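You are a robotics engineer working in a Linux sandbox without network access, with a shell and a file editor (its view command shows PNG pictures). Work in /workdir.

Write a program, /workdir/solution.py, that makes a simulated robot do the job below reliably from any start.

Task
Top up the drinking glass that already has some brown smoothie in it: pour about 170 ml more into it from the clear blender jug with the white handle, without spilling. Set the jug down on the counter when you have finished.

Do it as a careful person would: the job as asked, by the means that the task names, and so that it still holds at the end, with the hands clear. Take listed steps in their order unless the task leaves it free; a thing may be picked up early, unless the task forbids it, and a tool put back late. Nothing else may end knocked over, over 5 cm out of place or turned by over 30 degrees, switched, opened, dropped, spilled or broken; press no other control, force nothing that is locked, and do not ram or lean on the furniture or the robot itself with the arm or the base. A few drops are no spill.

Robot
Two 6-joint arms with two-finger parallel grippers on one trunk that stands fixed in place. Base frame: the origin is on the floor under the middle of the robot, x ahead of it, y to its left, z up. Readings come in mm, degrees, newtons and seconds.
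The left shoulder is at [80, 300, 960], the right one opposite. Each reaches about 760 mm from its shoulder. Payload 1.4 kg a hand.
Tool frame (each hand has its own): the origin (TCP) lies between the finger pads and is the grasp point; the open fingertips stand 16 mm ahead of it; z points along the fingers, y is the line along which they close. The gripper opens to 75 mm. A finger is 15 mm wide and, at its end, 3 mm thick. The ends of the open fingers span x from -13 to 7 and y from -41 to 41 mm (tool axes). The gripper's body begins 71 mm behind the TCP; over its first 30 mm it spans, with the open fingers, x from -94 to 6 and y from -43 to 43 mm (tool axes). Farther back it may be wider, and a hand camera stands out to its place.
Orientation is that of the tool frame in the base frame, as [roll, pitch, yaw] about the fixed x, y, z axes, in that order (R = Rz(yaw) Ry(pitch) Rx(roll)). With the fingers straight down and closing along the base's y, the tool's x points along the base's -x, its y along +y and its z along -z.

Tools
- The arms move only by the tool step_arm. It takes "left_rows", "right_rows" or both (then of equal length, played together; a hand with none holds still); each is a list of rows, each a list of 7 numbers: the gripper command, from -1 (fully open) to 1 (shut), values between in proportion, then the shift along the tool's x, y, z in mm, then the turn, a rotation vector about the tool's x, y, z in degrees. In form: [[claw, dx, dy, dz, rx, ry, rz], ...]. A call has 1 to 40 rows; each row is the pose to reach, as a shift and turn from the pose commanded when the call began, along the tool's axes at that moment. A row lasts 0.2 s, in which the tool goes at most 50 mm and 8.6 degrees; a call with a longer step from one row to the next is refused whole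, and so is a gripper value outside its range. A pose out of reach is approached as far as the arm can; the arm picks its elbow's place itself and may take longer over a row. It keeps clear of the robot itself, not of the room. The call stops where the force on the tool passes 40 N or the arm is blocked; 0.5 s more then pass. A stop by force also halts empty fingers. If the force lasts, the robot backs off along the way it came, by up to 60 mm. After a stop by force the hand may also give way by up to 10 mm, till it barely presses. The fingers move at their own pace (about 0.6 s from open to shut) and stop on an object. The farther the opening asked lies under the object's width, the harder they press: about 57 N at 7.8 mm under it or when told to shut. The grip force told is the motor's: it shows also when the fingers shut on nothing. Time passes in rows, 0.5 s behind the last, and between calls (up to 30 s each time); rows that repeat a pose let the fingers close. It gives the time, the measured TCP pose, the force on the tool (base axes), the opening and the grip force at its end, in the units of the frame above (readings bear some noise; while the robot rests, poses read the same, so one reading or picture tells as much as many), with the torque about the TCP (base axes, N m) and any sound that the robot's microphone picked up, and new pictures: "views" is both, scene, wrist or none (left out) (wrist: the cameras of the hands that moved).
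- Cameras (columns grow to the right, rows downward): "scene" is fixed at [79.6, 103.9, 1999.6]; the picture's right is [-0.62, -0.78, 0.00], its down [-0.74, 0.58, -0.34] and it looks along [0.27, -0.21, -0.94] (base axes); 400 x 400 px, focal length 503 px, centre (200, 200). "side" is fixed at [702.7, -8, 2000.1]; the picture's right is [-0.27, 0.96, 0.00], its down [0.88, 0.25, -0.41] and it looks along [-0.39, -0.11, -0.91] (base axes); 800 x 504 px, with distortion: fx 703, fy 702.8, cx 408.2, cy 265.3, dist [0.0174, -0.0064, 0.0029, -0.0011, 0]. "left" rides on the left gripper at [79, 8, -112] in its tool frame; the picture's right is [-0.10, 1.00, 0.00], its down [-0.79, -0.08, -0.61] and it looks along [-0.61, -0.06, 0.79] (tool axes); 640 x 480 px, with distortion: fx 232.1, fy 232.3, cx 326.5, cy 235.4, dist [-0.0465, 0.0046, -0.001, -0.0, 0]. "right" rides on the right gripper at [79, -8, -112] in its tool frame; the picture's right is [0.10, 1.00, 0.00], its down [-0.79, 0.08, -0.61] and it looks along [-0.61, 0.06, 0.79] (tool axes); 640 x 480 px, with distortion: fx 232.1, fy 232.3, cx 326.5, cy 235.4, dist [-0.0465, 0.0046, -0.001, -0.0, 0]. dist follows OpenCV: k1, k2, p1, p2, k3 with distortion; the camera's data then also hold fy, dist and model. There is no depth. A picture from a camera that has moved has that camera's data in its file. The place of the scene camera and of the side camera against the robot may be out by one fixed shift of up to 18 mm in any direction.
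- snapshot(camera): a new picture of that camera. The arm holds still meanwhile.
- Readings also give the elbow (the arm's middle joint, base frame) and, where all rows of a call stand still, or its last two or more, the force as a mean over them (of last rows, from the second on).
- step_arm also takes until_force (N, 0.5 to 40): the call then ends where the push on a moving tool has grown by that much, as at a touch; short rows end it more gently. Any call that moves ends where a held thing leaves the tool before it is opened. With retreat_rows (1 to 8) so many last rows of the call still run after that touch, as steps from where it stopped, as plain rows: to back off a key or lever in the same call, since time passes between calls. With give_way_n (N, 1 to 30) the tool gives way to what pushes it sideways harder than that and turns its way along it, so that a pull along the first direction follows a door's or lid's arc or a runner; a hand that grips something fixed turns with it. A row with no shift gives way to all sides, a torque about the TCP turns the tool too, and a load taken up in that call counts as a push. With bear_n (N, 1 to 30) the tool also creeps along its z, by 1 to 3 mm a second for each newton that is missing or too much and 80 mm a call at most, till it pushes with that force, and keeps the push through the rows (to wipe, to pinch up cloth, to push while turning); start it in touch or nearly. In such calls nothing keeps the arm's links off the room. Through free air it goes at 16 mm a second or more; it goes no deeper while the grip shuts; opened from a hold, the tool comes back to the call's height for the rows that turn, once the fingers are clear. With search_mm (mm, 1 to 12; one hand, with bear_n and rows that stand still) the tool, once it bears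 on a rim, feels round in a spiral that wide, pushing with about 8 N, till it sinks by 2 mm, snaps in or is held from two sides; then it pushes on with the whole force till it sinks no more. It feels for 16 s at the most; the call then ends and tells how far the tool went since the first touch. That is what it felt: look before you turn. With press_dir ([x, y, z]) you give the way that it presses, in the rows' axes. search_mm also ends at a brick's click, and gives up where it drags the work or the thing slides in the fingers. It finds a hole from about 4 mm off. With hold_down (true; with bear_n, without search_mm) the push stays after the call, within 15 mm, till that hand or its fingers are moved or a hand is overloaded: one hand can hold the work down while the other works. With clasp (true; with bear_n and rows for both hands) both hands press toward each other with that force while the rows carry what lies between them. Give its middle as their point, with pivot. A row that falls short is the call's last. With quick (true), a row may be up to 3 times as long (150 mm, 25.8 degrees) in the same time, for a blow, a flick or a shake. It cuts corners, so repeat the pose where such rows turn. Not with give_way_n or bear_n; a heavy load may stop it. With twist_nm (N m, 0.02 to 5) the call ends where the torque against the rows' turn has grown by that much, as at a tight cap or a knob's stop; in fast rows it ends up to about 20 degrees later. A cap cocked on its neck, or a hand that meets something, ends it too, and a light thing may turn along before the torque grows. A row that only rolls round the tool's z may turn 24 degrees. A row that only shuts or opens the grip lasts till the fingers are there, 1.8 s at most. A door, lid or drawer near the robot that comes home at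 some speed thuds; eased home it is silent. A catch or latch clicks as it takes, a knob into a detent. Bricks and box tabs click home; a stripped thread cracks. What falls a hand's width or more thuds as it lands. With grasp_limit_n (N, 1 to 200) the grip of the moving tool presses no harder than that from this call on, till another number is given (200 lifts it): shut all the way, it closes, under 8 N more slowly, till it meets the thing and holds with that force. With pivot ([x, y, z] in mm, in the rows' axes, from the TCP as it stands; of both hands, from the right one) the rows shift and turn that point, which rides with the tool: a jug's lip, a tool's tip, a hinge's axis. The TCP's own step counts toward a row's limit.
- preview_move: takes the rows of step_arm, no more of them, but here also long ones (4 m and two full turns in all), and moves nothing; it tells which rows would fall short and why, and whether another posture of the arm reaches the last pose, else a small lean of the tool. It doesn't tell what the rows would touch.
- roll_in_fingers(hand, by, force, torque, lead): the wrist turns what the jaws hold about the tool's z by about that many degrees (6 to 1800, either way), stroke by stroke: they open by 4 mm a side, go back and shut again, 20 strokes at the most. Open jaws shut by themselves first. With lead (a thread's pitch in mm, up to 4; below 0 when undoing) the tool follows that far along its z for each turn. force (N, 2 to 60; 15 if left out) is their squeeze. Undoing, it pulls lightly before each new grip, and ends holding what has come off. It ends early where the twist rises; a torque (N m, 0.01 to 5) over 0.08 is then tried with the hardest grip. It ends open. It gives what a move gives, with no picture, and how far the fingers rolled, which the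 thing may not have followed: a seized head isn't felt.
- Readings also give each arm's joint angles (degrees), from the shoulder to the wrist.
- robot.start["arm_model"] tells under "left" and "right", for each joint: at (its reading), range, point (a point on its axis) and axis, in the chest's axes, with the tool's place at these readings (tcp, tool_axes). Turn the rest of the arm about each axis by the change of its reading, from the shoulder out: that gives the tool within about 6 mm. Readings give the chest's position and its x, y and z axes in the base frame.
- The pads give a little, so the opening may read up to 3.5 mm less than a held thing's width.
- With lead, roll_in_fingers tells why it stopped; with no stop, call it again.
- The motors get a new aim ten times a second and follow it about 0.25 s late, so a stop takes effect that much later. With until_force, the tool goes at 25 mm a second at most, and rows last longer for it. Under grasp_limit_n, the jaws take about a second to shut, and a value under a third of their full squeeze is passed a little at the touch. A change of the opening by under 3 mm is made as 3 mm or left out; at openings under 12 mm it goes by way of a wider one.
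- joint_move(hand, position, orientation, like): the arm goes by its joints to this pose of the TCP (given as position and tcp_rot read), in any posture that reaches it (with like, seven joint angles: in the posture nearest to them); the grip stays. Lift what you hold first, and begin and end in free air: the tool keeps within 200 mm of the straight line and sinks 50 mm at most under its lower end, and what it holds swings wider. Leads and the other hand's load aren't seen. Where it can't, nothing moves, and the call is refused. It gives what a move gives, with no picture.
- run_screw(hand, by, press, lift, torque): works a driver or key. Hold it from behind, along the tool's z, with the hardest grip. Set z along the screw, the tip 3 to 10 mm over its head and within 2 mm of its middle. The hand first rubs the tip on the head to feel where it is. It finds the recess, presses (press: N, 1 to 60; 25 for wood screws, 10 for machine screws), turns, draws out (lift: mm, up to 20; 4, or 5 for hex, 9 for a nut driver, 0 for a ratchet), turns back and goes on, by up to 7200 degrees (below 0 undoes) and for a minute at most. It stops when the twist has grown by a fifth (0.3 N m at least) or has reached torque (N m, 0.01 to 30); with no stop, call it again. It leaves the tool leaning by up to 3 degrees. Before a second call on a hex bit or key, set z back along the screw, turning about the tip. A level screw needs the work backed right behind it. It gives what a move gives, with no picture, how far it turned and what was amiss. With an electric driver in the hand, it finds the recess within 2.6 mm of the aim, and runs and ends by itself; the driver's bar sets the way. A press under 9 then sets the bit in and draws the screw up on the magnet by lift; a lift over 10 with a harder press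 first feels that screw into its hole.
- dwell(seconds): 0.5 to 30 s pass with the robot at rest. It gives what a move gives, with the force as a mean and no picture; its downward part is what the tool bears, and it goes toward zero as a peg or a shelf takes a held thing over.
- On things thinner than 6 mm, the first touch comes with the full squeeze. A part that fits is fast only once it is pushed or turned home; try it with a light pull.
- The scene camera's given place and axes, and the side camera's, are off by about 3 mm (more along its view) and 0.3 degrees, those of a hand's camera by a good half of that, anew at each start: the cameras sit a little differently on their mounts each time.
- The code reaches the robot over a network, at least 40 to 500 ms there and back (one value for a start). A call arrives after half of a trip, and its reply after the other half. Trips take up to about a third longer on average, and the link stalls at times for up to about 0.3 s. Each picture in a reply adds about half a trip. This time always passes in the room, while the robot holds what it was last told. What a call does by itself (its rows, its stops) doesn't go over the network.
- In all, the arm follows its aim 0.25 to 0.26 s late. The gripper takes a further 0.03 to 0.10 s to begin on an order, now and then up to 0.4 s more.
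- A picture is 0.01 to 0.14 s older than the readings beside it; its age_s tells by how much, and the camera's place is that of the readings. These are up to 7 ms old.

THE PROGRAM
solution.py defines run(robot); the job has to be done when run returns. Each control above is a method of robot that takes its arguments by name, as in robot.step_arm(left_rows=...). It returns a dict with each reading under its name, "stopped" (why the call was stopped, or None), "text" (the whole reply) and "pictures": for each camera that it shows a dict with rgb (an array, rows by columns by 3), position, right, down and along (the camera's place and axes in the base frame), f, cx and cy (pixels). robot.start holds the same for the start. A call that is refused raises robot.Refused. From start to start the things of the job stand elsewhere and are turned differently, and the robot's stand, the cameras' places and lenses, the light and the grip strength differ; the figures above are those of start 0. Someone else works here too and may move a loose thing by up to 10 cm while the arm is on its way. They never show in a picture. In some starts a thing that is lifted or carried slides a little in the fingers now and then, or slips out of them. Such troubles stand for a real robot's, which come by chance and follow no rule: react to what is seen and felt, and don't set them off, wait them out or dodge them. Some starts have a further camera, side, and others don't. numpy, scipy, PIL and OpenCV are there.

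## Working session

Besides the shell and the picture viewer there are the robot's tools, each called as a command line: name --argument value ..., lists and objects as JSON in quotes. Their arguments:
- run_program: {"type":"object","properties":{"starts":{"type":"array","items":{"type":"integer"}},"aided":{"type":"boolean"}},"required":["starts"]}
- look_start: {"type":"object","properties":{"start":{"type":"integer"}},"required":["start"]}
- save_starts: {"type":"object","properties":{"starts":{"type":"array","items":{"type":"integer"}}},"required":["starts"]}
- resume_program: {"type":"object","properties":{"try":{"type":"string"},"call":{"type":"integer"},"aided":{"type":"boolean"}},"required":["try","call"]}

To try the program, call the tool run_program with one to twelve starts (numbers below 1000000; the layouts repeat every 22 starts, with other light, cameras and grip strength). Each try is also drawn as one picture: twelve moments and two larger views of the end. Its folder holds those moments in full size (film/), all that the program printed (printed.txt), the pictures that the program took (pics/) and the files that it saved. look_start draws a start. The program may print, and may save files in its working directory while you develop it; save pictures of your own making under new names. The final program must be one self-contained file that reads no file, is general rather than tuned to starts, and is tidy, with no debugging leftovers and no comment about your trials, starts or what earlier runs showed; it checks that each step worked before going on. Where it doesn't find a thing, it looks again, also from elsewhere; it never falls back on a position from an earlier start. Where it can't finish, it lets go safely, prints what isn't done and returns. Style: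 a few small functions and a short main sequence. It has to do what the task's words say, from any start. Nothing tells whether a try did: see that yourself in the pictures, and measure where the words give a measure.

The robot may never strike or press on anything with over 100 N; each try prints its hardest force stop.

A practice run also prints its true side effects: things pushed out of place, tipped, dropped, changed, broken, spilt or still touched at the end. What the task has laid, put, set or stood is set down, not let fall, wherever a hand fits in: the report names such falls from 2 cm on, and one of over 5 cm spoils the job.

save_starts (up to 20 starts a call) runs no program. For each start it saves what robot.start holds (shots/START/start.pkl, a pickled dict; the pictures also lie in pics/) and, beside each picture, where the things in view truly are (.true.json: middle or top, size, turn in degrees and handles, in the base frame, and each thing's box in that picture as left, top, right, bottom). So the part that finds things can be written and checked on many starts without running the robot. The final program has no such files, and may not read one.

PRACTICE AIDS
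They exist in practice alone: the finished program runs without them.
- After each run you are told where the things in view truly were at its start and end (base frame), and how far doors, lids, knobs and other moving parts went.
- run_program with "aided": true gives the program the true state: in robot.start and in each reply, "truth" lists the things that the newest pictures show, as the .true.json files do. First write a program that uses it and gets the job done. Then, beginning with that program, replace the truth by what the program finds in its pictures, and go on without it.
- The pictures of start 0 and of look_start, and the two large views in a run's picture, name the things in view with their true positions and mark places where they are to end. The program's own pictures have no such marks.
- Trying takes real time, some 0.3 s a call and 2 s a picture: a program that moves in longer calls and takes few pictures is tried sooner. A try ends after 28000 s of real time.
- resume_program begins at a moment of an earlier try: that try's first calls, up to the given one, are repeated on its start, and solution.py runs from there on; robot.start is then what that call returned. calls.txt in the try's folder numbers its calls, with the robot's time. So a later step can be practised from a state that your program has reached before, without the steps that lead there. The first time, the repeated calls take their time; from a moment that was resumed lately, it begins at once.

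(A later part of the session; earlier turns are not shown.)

View /workdir/v/ends.png

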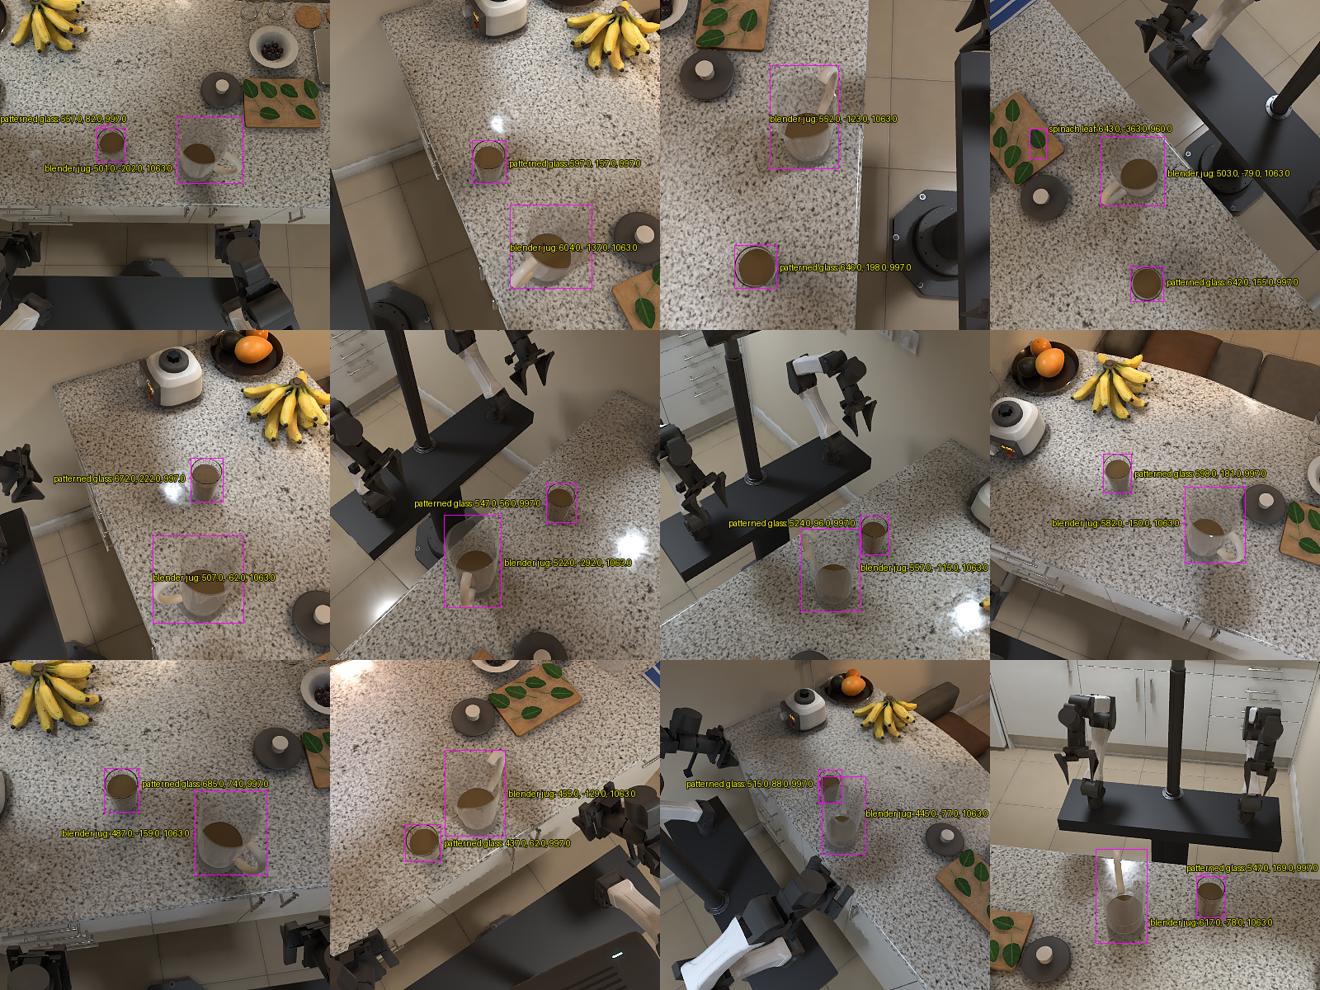

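```bash
cd /workdir && wc solution.py && cat solution.py | head -420
```

```text
 1335  7937 59347 solution.py
"""Top up the glass of smoothie from the blender jug, and set the jug down again.

The jug and the glass are found by laying their outlines on the pictures' edges. One hand takes the jug's handle,
having first slid the jug round where the handle cannot be poured from as it stands. It tilts the jug over the glass
while the other hand's camera measures the level. Units are mm, degrees, newtons and millilitres.
"""
from collections import namedtuple
from contextlib import suppress
from itertools import product, takewhile

import cv2
import numpy as np
from scipy.interpolate import CubicSpline
from scipy.ndimage import maximum_filter1d
from scipy.optimize import least_squares
from scipy.spatial.transform import Rotation

EX, EY, EZ = np.eye(3)
AMOUNT = 170.0
RANDOM = np.random.default_rng(0)

# The arms: joint ranges, N m a radian, degrees lost to friction, and the TCP from the wrist.
FORWARD = np.array([[0, 0, 1.0], [0, 1, 0], [-1, 0, 0]])
SIDE = {"left": 1, "right": -1}
LOW = np.array([-148, -88, 16, -88, 2, -118.0])
HIGH = np.array([173, 118, 175, 88, 178, 118.0])
STIFFNESS = np.array([80, 80, 80, 10, 10, 10.0])
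FRICTION = np.array([0.18, 0.55, 0.5, 0.3, 0.3, 0.2])
WRIST = np.array([166.3, 0, -44])
AJAR, SHUT = -0.25, 1

# The counter's height, and a grid on it for matching its pattern.
COUNTER, CELL = 940.0, 1.5
MAP = np.dstack([*np.mgrid[300:1050:CELL, -600:600:CELL], np.full((500, 800), COUNTER)])

# The vessels in their own axes: z up from the foot, x toward the spout. A shape is floor height, radius and slope
# of the smoothie's outline; the room that it fills is narrower by INSET.
JUG_SHAPE, JUG_WALL, JUG_HEIGHT = (45.3, 49.3, 0.064), (0, 49.4, 0.064), 245.0
GLASS_SHAPE, GLASS_RADIUS, GLASS_HEIGHT, INSET = (7.3, 30.0, 0.09), 42.0, 114.0, 0.55
LIP = np.array([75, 0, JUG_HEIGHT])
GRIP_POINT, GRIP_LEAN = np.array([-115.0, 0, 177]), 4
HANDLE_KNOTS = np.array([(-67, 230), (-82, 232), (-96.5, 228), (-107, 216), (-113.4, 200), (-115.2, 180),
                         (-113, 160.5), (-108.2, 141), (-101.7, 123), (-92, 107), (-79, 95), (-60, 85)])

# The hand, the jug, and the trunk's mast with its head as balls (x, y, z, radius), for keeping them clear.
HAND_BALLS = np.array([[-3, 32, 4, 14], [-3, -32, 4, 14], [-22, 28, -32, 28], [-22, -28, -32, 28],
                       [-18, 22, -85, 32], [-18, -22, -85, 32], [-70, 22, -85, 32], [-70, -22, -85, 32],
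                       [-44, 0, -125, 42], [-44, 0, -170, 58], [85, 0, -118, 22], [40, 0, -118, 14]], float)
JUG_BALLS = np.array([[0, 0, 40, 62], [0, 0, 110, 64], [0, 0, 195, 80], [-90, 0, 200, 38], [-85, 0, 125, 38]], float)
MAST_BALLS = np.array([[-40, 0, z, 42] for z in range(960, 1460, 50)] + [[20, 0, 1500, 75]], float)

# Grips on the handle as (dip, skew), with their extra cost; how high the jug is carried; how far a hand stands off.
GRIPS = {(3, 0): 0, (-4, 0): 0.1, (10, 0): 0.3, (20, 0): 0.3, (30, 0): 0.3, (10, 25): 0.1, (3, 25): 0.3, (10, 50): 0.2,
         (25, 50): 0.3, (10, -10): 0.5, (25, -10): 0.6, (15, 85): 0.3, (-12, 0): 0.4, (-12, -10): 0.7}
LIFT, APPROACH = 20.0, 78.0

Things = namedtuple("Things", "jug level glass depth edge")
Step = namedtuple("Step", "cost arm grip yaw lookout place", defaults=[None] * 5)


class GiveUp(Exception):
    """The job cannot go on."""


class Retry(Exception):
    """A step did not work; look again and plan anew."""


# Poses --------------------------------------------------------------------------------------------

def turn(axis, degrees):
    return cv2.Rodrigues(np.asarray(axis, float) * np.radians(degrees))[0]


def rotvec(R):
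    return Rotation.from_matrix(R).as_rotvec(degrees=True)


def norm(v):
    return np.linalg.norm(v, axis=-1)


def unit(v):
    return v / norm(v)[..., None]


def bearing(v):
    return np.degrees(np.arctan2(v[1], v[0]))


def heading(degrees):
    return np.array([np.cos(np.radians(degrees)), np.sin(np.radians(degrees)), 0])


def aim(yaw, pitch):
    """Tool axes with the fingers pointing along yaw, dipped by pitch."""
    return turn(EZ, yaw) @ turn(EY, pitch) @ FORWARD


def compose(a, b):
    """Pose b, given in the axes of pose a, in the axes that a is given in. A pose is (place, axes)."""
    return a[0] + a[1] @ b[0], a[1] @ b[1]


def undo(a):
    return -a[1].T @ a[0], a[1].T


def about(point, R):
    """The pose that turns things about a point."""
    return point - R @ point, R


def tilt_of(pose):
    return np.degrees(np.arccos(np.clip(pose[1][2, 2], -1, 1)))


def raised(pose, by):
    return pose[0] + by * EZ, pose[1]


def upright(x, y, yaw, lift=0.0):
    return np.array([x, y, COUNTER + lift]), turn(EZ, yaw)


def stance(pose):
    """Place on the counter and yaw."""
    return np.r_[pose[0][:2], bearing(pose[1][:, 0])]


def strides(a, b, step=40):
    """How many moves of about this length lead from pose a to pose b."""
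    return int(max(norm(b[0] - a[0]), 3 * norm(rotvec(b[1] @ a[1].T))) / step) + 1


def between(a, b, count):
    """Poses along the straight way from pose a (left out) to pose b."""
    spin = rotvec(b[1] @ a[1].T)
    return [(a[0] + (b[0] - a[0]) * t, turn(spin, t) @ a[1]) for t in np.arange(1, count + 1) / count]




# An arm's joints ----------------------------------------------------------------------------------

def forward(side, q):
    """Tool place, tool axes, and shoulder, elbow and the two wrist points."""
    R = turn(EZ, -side * q[0])
    points = [np.array([60, 300.0 * side, 960]) + 20 * R[:, 0]]
    for angle, link in ((q[1], [0, 0, 264]), (q[2] - 90, [245, 0, 60]), (q[3], [74, 0, 0])):
        R = R @ turn(EY, angle)
        points.append(points[-1] + R @ link)
    R = R @ turn(EZ, side * (q[4] - 90)) @ turn(EX, -side * q[5])
    return points[-1] + R @ WRIST, R @ FORWARD, np.array(points)


def inverse(side, p, R):
    """Joint angles for a tool pose; the elbow comes out straight where it is too far."""
    R = R @ FORWARD.T
    w = p - R @ WRIST - [60, 300.0 * side, 960]
    swing = np.arctan2(w[1], w[0])
    M = turn(EZ, -np.degrees(swing)) @ R
    pitch = np.arctan2(-M[2, 0], M[0, 0])
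    r, z = np.hypot(w[0], w[1]) - 20 - 74 * np.cos(pitch), w[2] + 74 * np.sin(pitch)
    d, fore = np.hypot(r, z), np.hypot(245, 60)
    q2 = np.arctan2(r, z) - np.arccos(np.clip((264**2 + d**2 - fore**2) / (528 * d), -1, 1))
    q3 = np.arccos(np.clip((d**2 - 264**2 - fore**2) / (528 * fore), -1, 1)) + np.arctan2(60, 245)
    q5 = np.pi / 2 + side * np.arcsin(np.clip(M[1, 0], -1, 1))
    q6 = side * np.arctan2(M[1, 2], M[1, 1])
    return np.degrees([-side * swing, q2, q3, pitch - q2 - q3 + np.pi / 2, q5, q6])


def jacobian(side, q, point):
    """Motion of a point on the tool (mm) and turn of the tool for one radian at each joint."""
    _, R, points = forward(side, q)
    base = turn(EZ, -side * q[0])
    up = base @ turn(EY, q[1] + q[2] + q[3] - 90) @ EZ
    axes = np.array([-side * EZ, base[:, 1], base[:, 1], base[:, 1], side * up, -side * R[:, 2]])
    origins = np.vstack([[60, 300.0 * side, 960], points, points[3]])
    return np.hstack([np.cross(axes, point - origins), axes]).T


def sag(side, q, centre):
    """Degrees that each joint gives for one newton of load at this point of the tool."""
    p, R, _ = forward(side, q)
    return -np.degrees(jacobian(side, q, p + R @ centre)[2] / 1000 / STIFFNESS)


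def slack(q):
    """Degrees left to the nearest joint limit."""
    return min((q - LOW).min(), (HIGH - q).min())


# Pictures, and where their cameras are ------------------------------------------------------------

def snap(robot, camera):
    return robot.snapshot(camera=camera)["pictures"][camera]


def project(pic, points):
    d = np.asarray(points) - pic["position"]
    z = np.maximum(d @ pic["along"], 0.2 * norm(d))
    x, y = d @ pic["right"] / z, d @ pic["down"] / z
    k1, k2, p1, p2, k3 = pic.get("dist", np.zeros(5))
    r = x * x + y * y
    x, y = x * k + 2 * p1 * x * y + p2 * (r + 2 * x * x), y * k + p1 * (r + 2 * y * y) + 2 * p2 * x * y
    return np.stack([pic["cx"] + pic["f"] * x, pic["cy"] + pic.get("fy", pic["f"]) * y], -1)


def sample(image, uv):
    flat = uv.astype(np.float32).reshape(-1, uv.shape[-2], 2)
    out = cv2.remap(image, flat, None, cv2.INTER_LINEAR, borderMode=cv2.BORDER_REPLICATE)
    return out.reshape(uv.shape[:-1] + image.shape[2:])


def in_view(pic, uv):
    """Pixels that lie in the picture and are not hidden by the robot."""
    u, v = uv[..., 0], uv[..., 1]
    height, width = pic["rgb"].shape[:2]
    ok = (u > 2) & (u < width - 3) & (v > 2) & (v < height - 3)
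    return ok & (sample(pic["hidden"], uv) == 0) if "hidden" in pic else ok


def gripper_mask(pic, p, R, gap):
    """What a hand covers of its own camera's picture."""
    mask = np.zeros(pic["rgb"].shape[:2], np.uint8)
    mask[296:, 140:510] = 255
    finger = np.array([(8, -1, 17), (-13, -1, 17), (8, 4, 17), (8, -1, -71), (8, 24, -62), (-60, -1, -40)])
    for sign in (1, -1):
        corners = p + (finger + [0, gap / 2, 0]) * [1, sign, 1] @ R.T
        cv2.fillConvexPoly(mask, cv2.convexHull(project(pic, corners).astype(np.int32)), 255)
    return cv2.dilate(mask, np.ones((7, 7), np.uint8))


def hide(pic, body):
    """The picture with what these balls cover marked as hidden."""
    mask = np.zeros(pic["rgb"].shape[:2], np.uint8) + pic.get("hidden", 0)
    for *centre, size in body:
        depth = (centre - pic["position"]) @ pic["along"]
        if depth > 0.3 * norm(centre - pic["position"]):
            cv2.circle(mask, project(pic, centre).astype(int).tolist(), int(size * pic["f"] / depth), 255, -1)
    return dict(pic, hidden=mask)


def displaced(pic, error):
    """The picture with its camera shifted and turned by this error."""
    R = turn(error[3:], 1)
    eye, (p, tool) = pic["position"] + error[:3], pic["tool"]
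    axes = {k: R @ pic[k] for k in ("right", "down", "along")}
    return dict(pic, position=eye, tool=(eye + R @ (p - pic["position"]), R @ tool), **axes)


def blur(image, sigma):
    return cv2.GaussianBlur(image, (0, 0), sigma)


def grain(pic):
    """The counter's pattern as seen from above, and where the picture shows it well."""
    uv, reach = project(pic, MAP), norm(MAP - pic["position"])
    ok = in_view(pic, uv) & (reach**2 < 7 * pic["f"] * (pic["position"][2] - COUNTER))
    flat = sample(np.log(cv2.cvtColor(pic["rgb"], cv2.COLOR_RGB2GRAY) + np.float32(10)), uv)
    return blur(flat, 1.3 if "tool" in pic else 0.7) - blur(flat, 4), ok


def speckles(pic):
    """The same at an even strength."""
    flat, ok = grain(pic)
    return flat / np.sqrt(blur(flat * flat, 6) + 1e-4) * ok, ok


def counter_edge(pic):
    """How far ahead of the robot the counter's pattern begins."""
    flat, ok = grain(pic)
    strength = np.ma.median(np.ma.array(abs(np.gradient(flat, axis=1)), mask=~ok)[:260, 200:600], 1).filled(0)
    return MAP[np.cumsum(strength - 0.5 * np.median(strength[150:])).argmin(), 0, 0]


def match_speckles(reference, pic, search, half=14):
    """Places on the counter as the picture has them, and as the reference has them."""
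    flat, ok = speckles(pic)
    ok = cv2.erode((ok & reference[1]).astype(np.uint8), np.ones((2 * half - 3,) * 2, np.uint8))
    pairs = []
    for i, j in (np.argwhere(ok[half:-half:half, half:-half:half]) + 1) * half:
        i0, j0 = max(0, i - half - search), max(0, j - half - search)
        area = reference[0][i0:i + half + search + 1, j0:j + half + search + 1]
        c = cv2.matchTemplate(area, flat[i - half:i + half + 1, j - half:j + half + 1], cv2.TM_CCOEFF_NORMED)
        a, b = np.unravel_index(c.argmax(), c.shape)
        if c[a, b] > 0.4 and 0 < a < c.shape[0] - 1 and 0 < b < c.shape[1] - 1:
            pairs.append((i, j, i0 + half + a + peak(*c[a - 1:a + 2, b]), j0 + half + b + peak(*c[a, b - 1:b + 2])))
    pairs = np.reshape(pairs, (-1, 2, 2)) * CELL + MAP[0, 0, :2]
    return pairs[:, 0], pairs[:, 1]


def peak(left, middle, right):
    return 0.5 * (left - right) / (left - 2 * middle + right - 1e-9)


def register(reference, pic, error):
    """How far a hand's camera truly lies from its reading, by the counter's pattern; None if unseen."""
    for search in (40, 10, 4):
        guess = displaced(pic, error)
        seen, true = match_speckles(reference, guess, search)
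        if len(seen) < 12:
            return None
        _, good = cv2.findHomography(seen, true, cv2.RANSAC, 4 if search > 20 else 2.5, maxIters=4000)
        if good is None:
            return None
        good = good.ravel() > 0
        rays = (np.c_[seen, np.full(len(seen), COUNTER)] - guess["position"])[good] @ turn(error[3:], 1)

        def misfit(e, start=error):
            r, eye = rays @ turn(e[3:], 1).T, pic["position"] + e[:3]
            hits = (eye + r * (COUNTER - eye[2]) / r[:, 2:])[:, :2]
            return np.r_[(hits - true[good]).ravel(), (e - start) / [15, 15, 15, 5, 5, 5]]

        error = least_squares(misfit, error, loss="soft_l1").x
    return error if good.sum() >= 30 and norm(error[:3]) < 50 and norm(error[3:]) < 15 else None




# Moving an arm ------------------------------------------------------------------------------------

class Arm:
    """One arm. Poses are true ones, in the scene camera's frame; joint angles are readings."""

    SPREAD = np.array([0.6, 0.5, 0.6, 2, 1.5, 2.5, 2, 2, 2, 12, 9, 4])

    def __init__(self, robot, name, reference):
        self.robot, self.name, self.side, self.reference, self.other = robot, name, SIDE[name], reference, None
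        self.read(robot.start)
        self.goal, self.weight, self.centre, self.trim = self.q.copy(), 0.0, np.zeros(3), np.zeros(6)
        self.model, self.records = np.zeros(12), []
        self.place(robot.start["pictures"][name])

    def read(self, reply):
        self.q = np.delete(reply[self.name + "_joint angles"], 2)
        self.gap, self.force = reply[self.name + "_finger_gap"], reply[self.name + "_grasp_force"]
        self.time = reply["t"]

    def pose(self, q=None):
        """The model holds the errors of the six joints, of the tool's place and of the shoulder's."""
        p, R, _ = forward(self.side, (self.q if q is None else q) + self.model[:6])
        return p + R @ self.model[6:9] + self.model[9:], R

    def joints(self, p, R):
        return inverse(self.side, p - R @ self.model[6:9] - self.model[9:], R) - self.model[:6]

    def go(self, goal, weight=None, splits=2):
        """Go to these joint angles, aiming past them by what load and friction take away; if refused, in halves."""
        self.goal, self.weight = goal, self.weight if weight is None else weight
        drag = FRICTION * (1 + self.weight / 18) * np.clip((goal - self.q) / 0.3, -1, 1)
        command = np.clip(goal + drag - self.weight * sag(self.side, goal, self.centre) + self.trim, LOW + 1, HIGH - 1)
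        p, R, _ = forward(self.side, command)
        angles = Rotation.from_matrix(R).as_euler("xyz", degrees=True)
        try:
            reply = self.robot.joint_move(hand=self.name, position=p.tolist(), orientation=angles.tolist(),
                                          like=np.insert(command, 2, 0).tolist())
            self.read(reply)
        except self.robot.Refused as refusal:
            if splits:
                self.go((self.q + goal) / 2, splits=splits - 1)
                return self.go(goal, splits=splits - 1)
            reply = {"stopped": str(refusal)}
        if reply["stopped"]:
            self.goal = self.q.copy()
            raise Retry(f"the {self.name} arm did not get there: {reply['stopped']}")

    def line(self, p, R, step=40):
        """Go straight to this pose."""
        here = self.pose(self.goal)
        for pose in between(here, (p, R), strides(here, (p, R), step)):
            self.go(self.joints(*pose))

    def settle(self):
        """Trim away some of the error that the last move left."""
        self.trim = self.trim + 0.3 * (self.goal - self.q)
        self.go(self.goal)

    def rest(self):
        self.read(self.robot.dwell(seconds=0.5))

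    def grip(self, claw):
        """Work the fingers; shutting, till they press."""
        for _ in range(3):
            self.read(self.robot.step_arm(**{self.name + "_rows": [[claw, 0, 0, 0, 0, 0, 0]] * 5}))
            if claw != SHUT or self.force > 25:
                return

    def empty(self):
        """Whether the fingers have shut on nothing."""
        return self.gap < 8

    def look(self, anew=True):
        return self.place(snap(self.robot, self.name), anew)

    def place(self, pic, anew=True):
        """The picture with its camera where it truly is: by the model, or anew by the counter's pattern."""
        p, R, _ = forward(self.side, self.q)
        pic = dict(pic, tool=(p, R), hidden=gripper_mask(pic, p, R, self.gap))
        J = jacobian(self.side, self.q, pic["position"])
        effect = np.block([[np.radians(J[:3]), R, np.eye(3)], [J[3:], np.zeros((3, 6))]])
        for nod in (0, 3, -3, 6, -6) if anew else ():
            error = register(self.reference, pic, effect @ self.model + np.r_[0, 0, 0, nod * pic["right"]])
            if error is not None:
                self.learn(effect, error)
                return dict(displaced(pic, error), placed=True)
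        return dict(displaced(pic, effect @ self.model), placed=False)

    def learn(self, effect, error):
        """Fit the model to all the errors seen in the camera's place."""
        def misfit(model):
            return np.r_[np.ravel([(e @ model - seen) / np.repeat([1.5, 0.3], 3) for e, seen in self.records]),
                         model / self.SPREAD]

        self.records.append((effect, error))
        self.model = least_squares(misfit, self.model, loss="soft_l1").x
```

run_program --starts '[174088,132402,110363,656251,521524,113711,668597,598308,964500,307009,409333,613369]'

```text
start 174088: the program ran to its end; ended at 295 s after 307 calls; force stops 0; side effects: none; picture: runs/081_start174088/film.png
truly, at the start (base frame, mm): blender jug middle [509.0, -165.0, 1063.0], turned 91.0 degrees; patterned glass middle [541.0, 142.0, 997.0], turned 66.0 degrees; top left drawer middle [624.0, 445.0, 813.0], slid to 0.0 (shut 0.0, open 475.0); pulse button middle [653.0, 540.0, 986.0], slid to -0.0 (shut 0.0, open 4.0)
truly, at the end (base frame, mm): blender jug middle [510.0, -168.0, 1063.0], turned 90.0 degrees; patterned glass middle [541.0, 142.0, 997.0], turned 66.0 degrees
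truly, parts that move: top left drawer slides from 0 (shut) to 475 (open) mm: 0 at the start, 0 to 0 on the way, 0 at the end; pulse button slides from 0 (shut) to 4 (open) mm: -0 at the start, -0 to -0 on the way, -0 at the end
Looking again: the handle does not sit firmly in the fingers
Done: about 169 ml poured into the glass, and the jug stands on the counter.

start 132402: the program ran to its end; ended at 279 s after 336 calls; force stops 0; side effects: none; picture: runs/081_start132402/film.png
truly, at the start (base frame, mm): blender jug middle [499.0, -85.0, 1063.0], turned -112.0 degrees; patterned glass middle [467.0, 123.0, 997.0], turned -110.0 degrees; top left drawer middle [574.0, 495.0, 813.0], slid to 0.0 (shut 0.0, open 475.0); pulse button middle [603.0, 590.0, 986.0], slid to -0.0 (shut 0.0, open 4.0); spinach leaf middle [643.0, -363.0, 960.0], turned -101.0 degrees; dish cloth middle [465.0, -828.0, 941.0], its own corners [[350.0, -784.0, 941.0], [351.0, -785.0, 943.0], [569.0, -769.0, 943.0], [569.0, -767.0, 941.0]], 52% lying open
truly, at the end (base frame, mm): blender jug middle [413.0, -79.0, 1063.0], turned 81.0 degrees; patterned glass middle [467.0, 123.0, 997.0], turned -110.0 degrees; spinach leaf middle [643.0, -363.0, 960.0], turned -101.0 degrees
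truly, parts that move: top left drawer slides from 0 (shut) to 475 (open) mm: 0 at the start, 0 to 0 on the way, 0 at the end; pulse button slides from 0 (shut) to 4 (open) mm: -0 at the start, -0 to -0 on the way, -0 at the end
Done: about 174 ml poured into the glass, and the jug stands on the counter.

start 110363: the program ran to its end; ended at 328 s after 381 calls; force stops 0; side effects: none; picture: runs/081_start110363/film.png
truly, at the start (base frame, mm): blender jug middle [435.0, -259.0, 1063.0], turned -4.0 degrees; patterned glass middle [638.0, 80.0, 997.0], turned -23.0 degrees; pulse button middle [603.0, 490.0, 986.0], slid to -0.0 (shut 0.0, open 4.0); top left drawer middle [574.0, 395.0, 813.0], slid to 0.0 (shut 0.0, open 475.0); blender speed dial middle [597.0, 550.0, 993.0], turned to 0.0 degrees (shut 0.0, open 135.0); spinach leaf middle [643.0, -463.0, 960.0], turned -101.0 degrees; blender base middle [697.0, 525.0, 1005.0], turned -90.0 degrees
truly, at the end (base frame, mm): blender jug middle [409.0, -130.0, 1063.0], turned -47.0 degrees; patterned glass middle [638.0, 80.0, 997.0], turned -23.0 degrees
truly, parts that move: pulse button slides from 0 (shut) to 4 (open) mm: -0 at the start, -0 to -0 on the way, -0 at the end; top left drawer slides from 0 (shut) to 475 (open) mm: 0 at the start, 0 to 0 on the way, 0 at the end; blender speed dial turns from 0 (shut) to 135 (open) degrees: 0 at the start, 0 to 0 on the way, 0 at the end; drive coupling turns from 0 (shut) to 360 (open) degrees: 0 at the start, 0 to 0 on the way, 0 at the end
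Looking again: the handle does not sit firmly in the fingers
Done: about 176 ml poured into the glass, and the jug stands on the counter.

start 656251: the program ran to its end; ended at 192 s after 296 calls; force stops 0; side effects: none; picture: runs/081_start656251/film.png
truly, at the start (base frame, mm): blender jug middle [560.0, -232.0, 1063.0], turned -11.0 degrees; patterned glass middle [595.0, -14.0, 997.0], turned -81.0 degrees; top left drawer middle [624.0, 445.0, 813.0], slid to 0.0 (shut 0.0, open 475.0); pulse button middle [653.0, 540.0, 986.0], slid to -0.0 (shut 0.0, open 4.0)
truly, at the end (base frame, mm): blender jug middle [591.0, -271.0, 1063.0], turned 47.0 degrees; patterned glass middle [595.0, -14.0, 997.0], turned -81.0 degrees
truly, parts that move: top left drawer slides from 0 (shut) to 475 (open) mm: 0 at the start, 0 to 0 on the way, 0 at the end; pulse button slides from 0 (shut) to 4 (open) mm: -0 at the start, -0 to -0 on the way, -0 at the end
Done: about 170 ml poured into the glass, and the jug stands on the counter.

start 521524: the program ran to its end; ended at 235 s after 338 calls; force stops 0; side effects: none; picture: runs/081_start521524/film.png
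truly, at the start (base frame, mm): blender jug middle [594.0, -164.0, 1063.0], turned -105.0 degrees; patterned glass middle [587.0, 124.0, 997.0], turned -7.0 degrees; top left drawer middle [624.0, 445.0, 813.0], slid to 0.0 (shut 0.0, open 475.0); pulse button middle [653.0, 540.0, 986.0], slid to -0.0 (shut 0.0, open 4.0)
truly, at the end (base frame, mm): blender jug middle [590.0, -159.0, 1063.0], turned -107.0 degrees; patterned glass middle [587.0, 124.0, 997.0], turned -7.0 degrees
truly, parts that move: top left drawer slides from 0 (shut) to 475 (open) mm: 0 at the start, 0 to 0 on the way, 0 at the end; pulse button slides from 0 (shut) to 4 (open) mm: -0 at the start, -0 to -0 on the way, -0 at the end; blender speed dial turns from 0 (shut) to 135 (open) degrees: 0 at the start, 0 to 0 on the way, 0 at the end
Done: about 177 ml poured into the glass, and the jug stands on the counter.

start 113711: the program ran to its end; ended at 171 s after 245 calls; force stops 0; side effects: none; picture: runs/081_start113711/film.png
truly, at the start (base frame, mm): blender jug middle [559.0, -155.0, 1063.0], turned 85.0 degrees; patterned glass middle [513.0, 59.0, 997.0], turned 89.0 degrees; top left drawer middle [624.0, 445.0, 813.0], slid to 0.0 (shut 0.0, open 475.0); pulse button middle [653.0, 540.0, 986.0], slid to -0.0 (shut 0.0, open 4.0)
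truly, at the end (base frame, mm): blender jug middle [564.0, -142.0, 1063.0], turned 79.0 degrees; patterned glass middle [513.0, 59.0, 997.0], turned 89.0 degrees
truly, parts that move: top left drawer slides from 0 (shut) to 475 (open) mm: 0 at the start, 0 to 0 on the way, 0 at the end; pulse button slides from 0 (shut) to 4 (open) mm: -0 at the start, -0 to -0 on the way, -0 at the end
Done: about 158 ml poured into the glass, and the jug stands on the counter.

start 668597: the program ran to its end; ended at 176 s after 266 calls; force stops 0; side effects: none; picture: runs/081_start668597/film.png
truly, at the start (base frame, mm): blender jug middle [554.0, -248.0, 1063.0], turned 96.0 degrees; patterned glass middle [562.0, 20.0, 997.0], turned 63.0 degrees; top left drawer middle [674.0, 395.0, 813.0], slid to 0.0 (shut 0.0, open 475.0); right counter cupboard door middle [477.0, -429.0, 530.0], turned to 0.0 degrees (shut 0.0, open 108.0); second left drawer middle [674.0, 395.0, 662.0], slid to 0.0 (shut 0.0, open 475.0)
truly, at the end (base frame, mm): blender jug middle [553.0, -248.0, 1063.0], turned 95.0 degrees; patterned glass middle [562.0, 20.0, 997.0], turned 63.0 degrees
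truly, parts that move: top left drawer slides from 0 (shut) to 475 (open) mm: 0 at the start, 0 to 0 on the way, 0 at the end; right counter cupboard door turns from 0 (shut) to 108 (open) degrees: 0 at the start, 0 to 0 on the way, 0 at the end; second left drawer slides from 0 (shut) to 475 (open) mm: 0 at the start, 0 to 0 on the way, 0 at the end
Done: about 174 ml poured into the glass, and the jug stands on the counter.

start 598308: the program ran to its end; ended at 216 s after 310 calls; force stops 0; side effects: none; picture: runs/081_start598308/film.png
truly, at the start (base frame, mm): blender jug middle [492.0, -135.0, 1063.0], turned 74.0 degrees; patterned glass middle [646.0, 254.0, 997.0], turned 111.0 degrees; top left drawer middle [624.0, 495.0, 813.0], slid to 0.0 (shut 0.0, open 475.0)
truly, at the end (base frame, mm): blender jug middle [497.0, -130.0, 1063.0], turned 72.0 degrees; patterned glass middle [646.0, 254.0, 997.0], turned 111.0 degrees
truly, parts that move: top left drawer slides from 0 (shut) to 475 (open) mm: 0 at the start, 0 to 0 on the way, 0 at the end
Done: about 177 ml poured into the glass, and the jug stands on the counter.

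start 964500: the program ran to its end; ended at 192 s after 297 calls; force stops 0; side effects: none; picture: runs/081_start964500/film.png
truly, at the start (base frame, mm): blender jug middle [484.0, -109.0, 1063.0], turned 4.0 degrees; patterned glass middle [556.0, 262.0, 997.0], turned -114.0 degrees; top left drawer middle [574.0, 495.0, 813.0], slid to 0.0 (shut 0.0, open 475.0); pulse button middle [603.0, 590.0, 986.0], slid to -0.0 (shut 0.0, open 4.0); spinach leaf middle [643.0, -363.0, 960.0], turned -101.0 degrees; spinach leaf middle [656.0, -486.0, 958.0], turned -124.0 degrees; dish cloth middle [465.0, -828.0, 941.0], its own corners [[350.0, -784.0, 941.0], [351.0, -785.0, 943.0], [569.0, -769.0, 943.0], [569.0, -767.0, 941.0]], 52% lying open
truly, at the end (base frame, mm): blender jug middle [490.0, -103.0, 1063.0], turned 5.0 degrees; patterned glass middle [556.0, 262.0, 997.0], turned -114.0 degrees; spinach leaf middle [643.0, -363.0, 960.0], turned -101.0 degrees
truly, parts that move: top left drawer slides from 0 (shut) to 475 (open) mm: 0 at the start, 0 to 0 on the way, 0 at the end; pulse button slides from 0 (shut) to 4 (open) mm: -0 at the start, -0 to -0 on the way, -0 at the end
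Done: about 171 ml poured into the glass, and the jug stands on the counter.

start 307009: the program ran to its end; ended at 212 s after 332 calls; force stops 0; side effects: none; picture: runs/081_start307009/film.png
truly, at the start (base frame, mm): blender jug middle [493.0, -170.0, 1063.0], turned 82.0 degrees; patterned glass middle [627.0, 173.0, 997.0], turned -30.0 degrees; top left drawer middle [574.0, 495.0, 813.0], slid to 0.0 (shut 0.0, open 475.0); pulse button middle [603.0, 590.0, 986.0], slid to -0.0 (shut 0.0, open 4.0); spinach leaf middle [643.0, -363.0, 960.0], turned -101.0 degrees; spinach leaf middle [656.0, -486.0, 958.0], turned -124.0 degrees; dish cloth middle [465.0, -828.0, 941.0], its own corners [[350.0, -784.0, 941.0], [351.0, -785.0, 943.0], [569.0, -769.0, 943.0], [569.0, -767.0, 941.0]], 52% lying open
truly, at the end (base frame, mm): blender jug middle [484.0, -165.0, 1063.0], turned 53.0 degrees; patterned glass middle [627.0, 173.0, 997.0], turned -30.0 degrees; spinach leaf middle [643.0, -363.0, 960.0], turned -101.0 degrees
truly, parts that move: top left drawer slides from 0 (shut) to 475 (open) mm: 0 at the start, 0 to 0 on the way, 0 at the end; pulse button slides from 0 (shut) to 4 (open) mm: -0 at the start, -0 to -0 on the way, -0 at the end
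Done: about 160 ml poured into the glass, and the jug stands on the counter.

start 409333: the program ran to its end; ended at 268 s after 332 calls; force stops 0; side effects: none; picture: runs/081_start409333/film.png
truly, at the start (base frame, mm): blender jug middle [455.0, -89.0, 1063.0], turned -155.0 degrees; patterned glass middle [515.0, 88.0, 997.0], turned -16.0 degrees; top left drawer middle [574.0, 395.0, 813.0], slid to 0.0 (shut 0.0, open 475.0); blender speed dial middle [597.0, 550.0, 993.0], turned to 0.0 degrees (shut 0.0, open 135.0); spinach leaf middle [643.0, -463.0, 960.0], turned -101.0 degrees; spinach leaf middle [656.0, -586.0, 958.0], turned -124.0 degrees; blender base middle [697.0, 525.0, 1005.0], turned -90.0 degrees
truly, at the end (base frame, mm): blender jug middle [441.0, -68.0, 1063.0], turned -125.0 degrees; patterned glass middle [515.0, 88.0, 997.0], turned -16.0 degrees; pulse button middle [603.0, 490.0, 986.0], slid to -0.0 (shut 0.0, open 4.0)
truly, parts that move: top left drawer slides from 0 (shut) to 475 (open) mm: 0 at the start, 0 to 0 on the way, 0 at the end; blender speed dial turns from 0 (shut) to 135 (open) degrees: 0 at the start, 0 to 0 on the way, 0 at the end; pulse button slides from 0 (shut) to 4 (open) mm: -0 at the start, -0 to -0 on the way, -0 at the end; drive coupling turns from 0 (shut) to 360 (open) degrees: 0 at the start, 0 to 0 on the way, 0 at the end
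Done: about 158 ml poured into the glass, and the jug stands on the counter.

start 613369: the program ran to its end; ended at 221 s after 321 calls; force stops 0; side effects: none; picture: runs/081_start613369/film.png
truly, at the start (base frame, mm): blender jug middle [499.0, -82.0, 1063.0], turned -173.0 degrees; patterned glass middle [642.0, 155.0, 997.0], turned -49.0 degrees; top left drawer middle [574.0, 495.0, 813.0], slid to 0.0 (shut 0.0, open 475.0); spinach leaf middle [643.0, -363.0, 960.0], turned -101.0 degrees; spinach leaf middle [656.0, -486.0, 958.0], turned -124.0 degrees; pulse button middle [603.0, 590.0, 986.0], slid to -0.0 (shut 0.0, open 4.0); dish cloth middle [465.0, -828.0, 941.0], its own corners [[350.0, -784.0, 941.0], [351.0, -785.0, 943.0], [569.0, -769.0, 943.0], [569.0, -767.0, 941.0]], 52% lying open
truly, at the end (base frame, mm): blender jug middle [503.0, -79.0, 1063.0], turned -172.0 degrees; patterned glass middle [642.0, 155.0, 997.0], turned -49.0 degrees; spinach leaf middle [643.0, -363.0, 960.0], turned -101.0 degrees
truly, parts that move: top left drawer slides from 0 (shut) to 475 (open) mm: 0 at the start, 0 to 0 on the way, 0 at the end; pulse button slides from 0 (shut) to 4 (open) mm: -0 at the start, -0 to -0 on the way, -0 at the end; blender speed dial turns from 0 (shut) to 135 (open) degrees: 0 at the start, 0 to 0 on the way, 0 at the end; drive coupling turns from 0 (shut) to 360 (open) degrees: 0 at the start, 0 to 0 on the way, 0 at the end
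Done: about 163 ml poured into the glass, and the jug stands on the counter.
```

```bash
cd /workdir && python chk.py 081 && md5sum solution.py cand_080.py
```

```text
runs/081_start110363 glass had, gained; jug had, lost [102, 174, 524, 182]
runs/081_start113711 glass had, gained; jug had, lost [102, 157, 510, 156]
runs/081_start132402 glass had, gained; jug had, lost [104, 174, 469, 169]
runs/081_start174088 glass had, gained; jug had, lost [102, 168, 461, 164]
runs/081_start307009 glass had, gained; jug had, lost [101, 162, 454, 156]
runs/081_start409333 glass had, gained; jug had, lost [105, 158, 372, 162]
runs/081_start521524 glass had, gained; jug had, lost [102, 176, 452, 169]
runs/081_start598308 glass had, gained; jug had, lost [103, 178, 429, 168]
runs/081_start613369 glass had, gained; jug had, lost [102, 163, 458, 163]
runs/081_start656251 glass had, gained; jug had, lost [101, 170, 513, 159]
runs/081_start668597 glass had, gained; jug had, lost [96, 181, 448, 159]
runs/081_start964500 glass had, gained; jug had, lost [103, 170, 502, 161]
1b81cb41194c8d6bf61d19f5c9764fcc  solution.py
1b81cb41194c8d6bf61d19f5c9764fcc  cand_080.py
```

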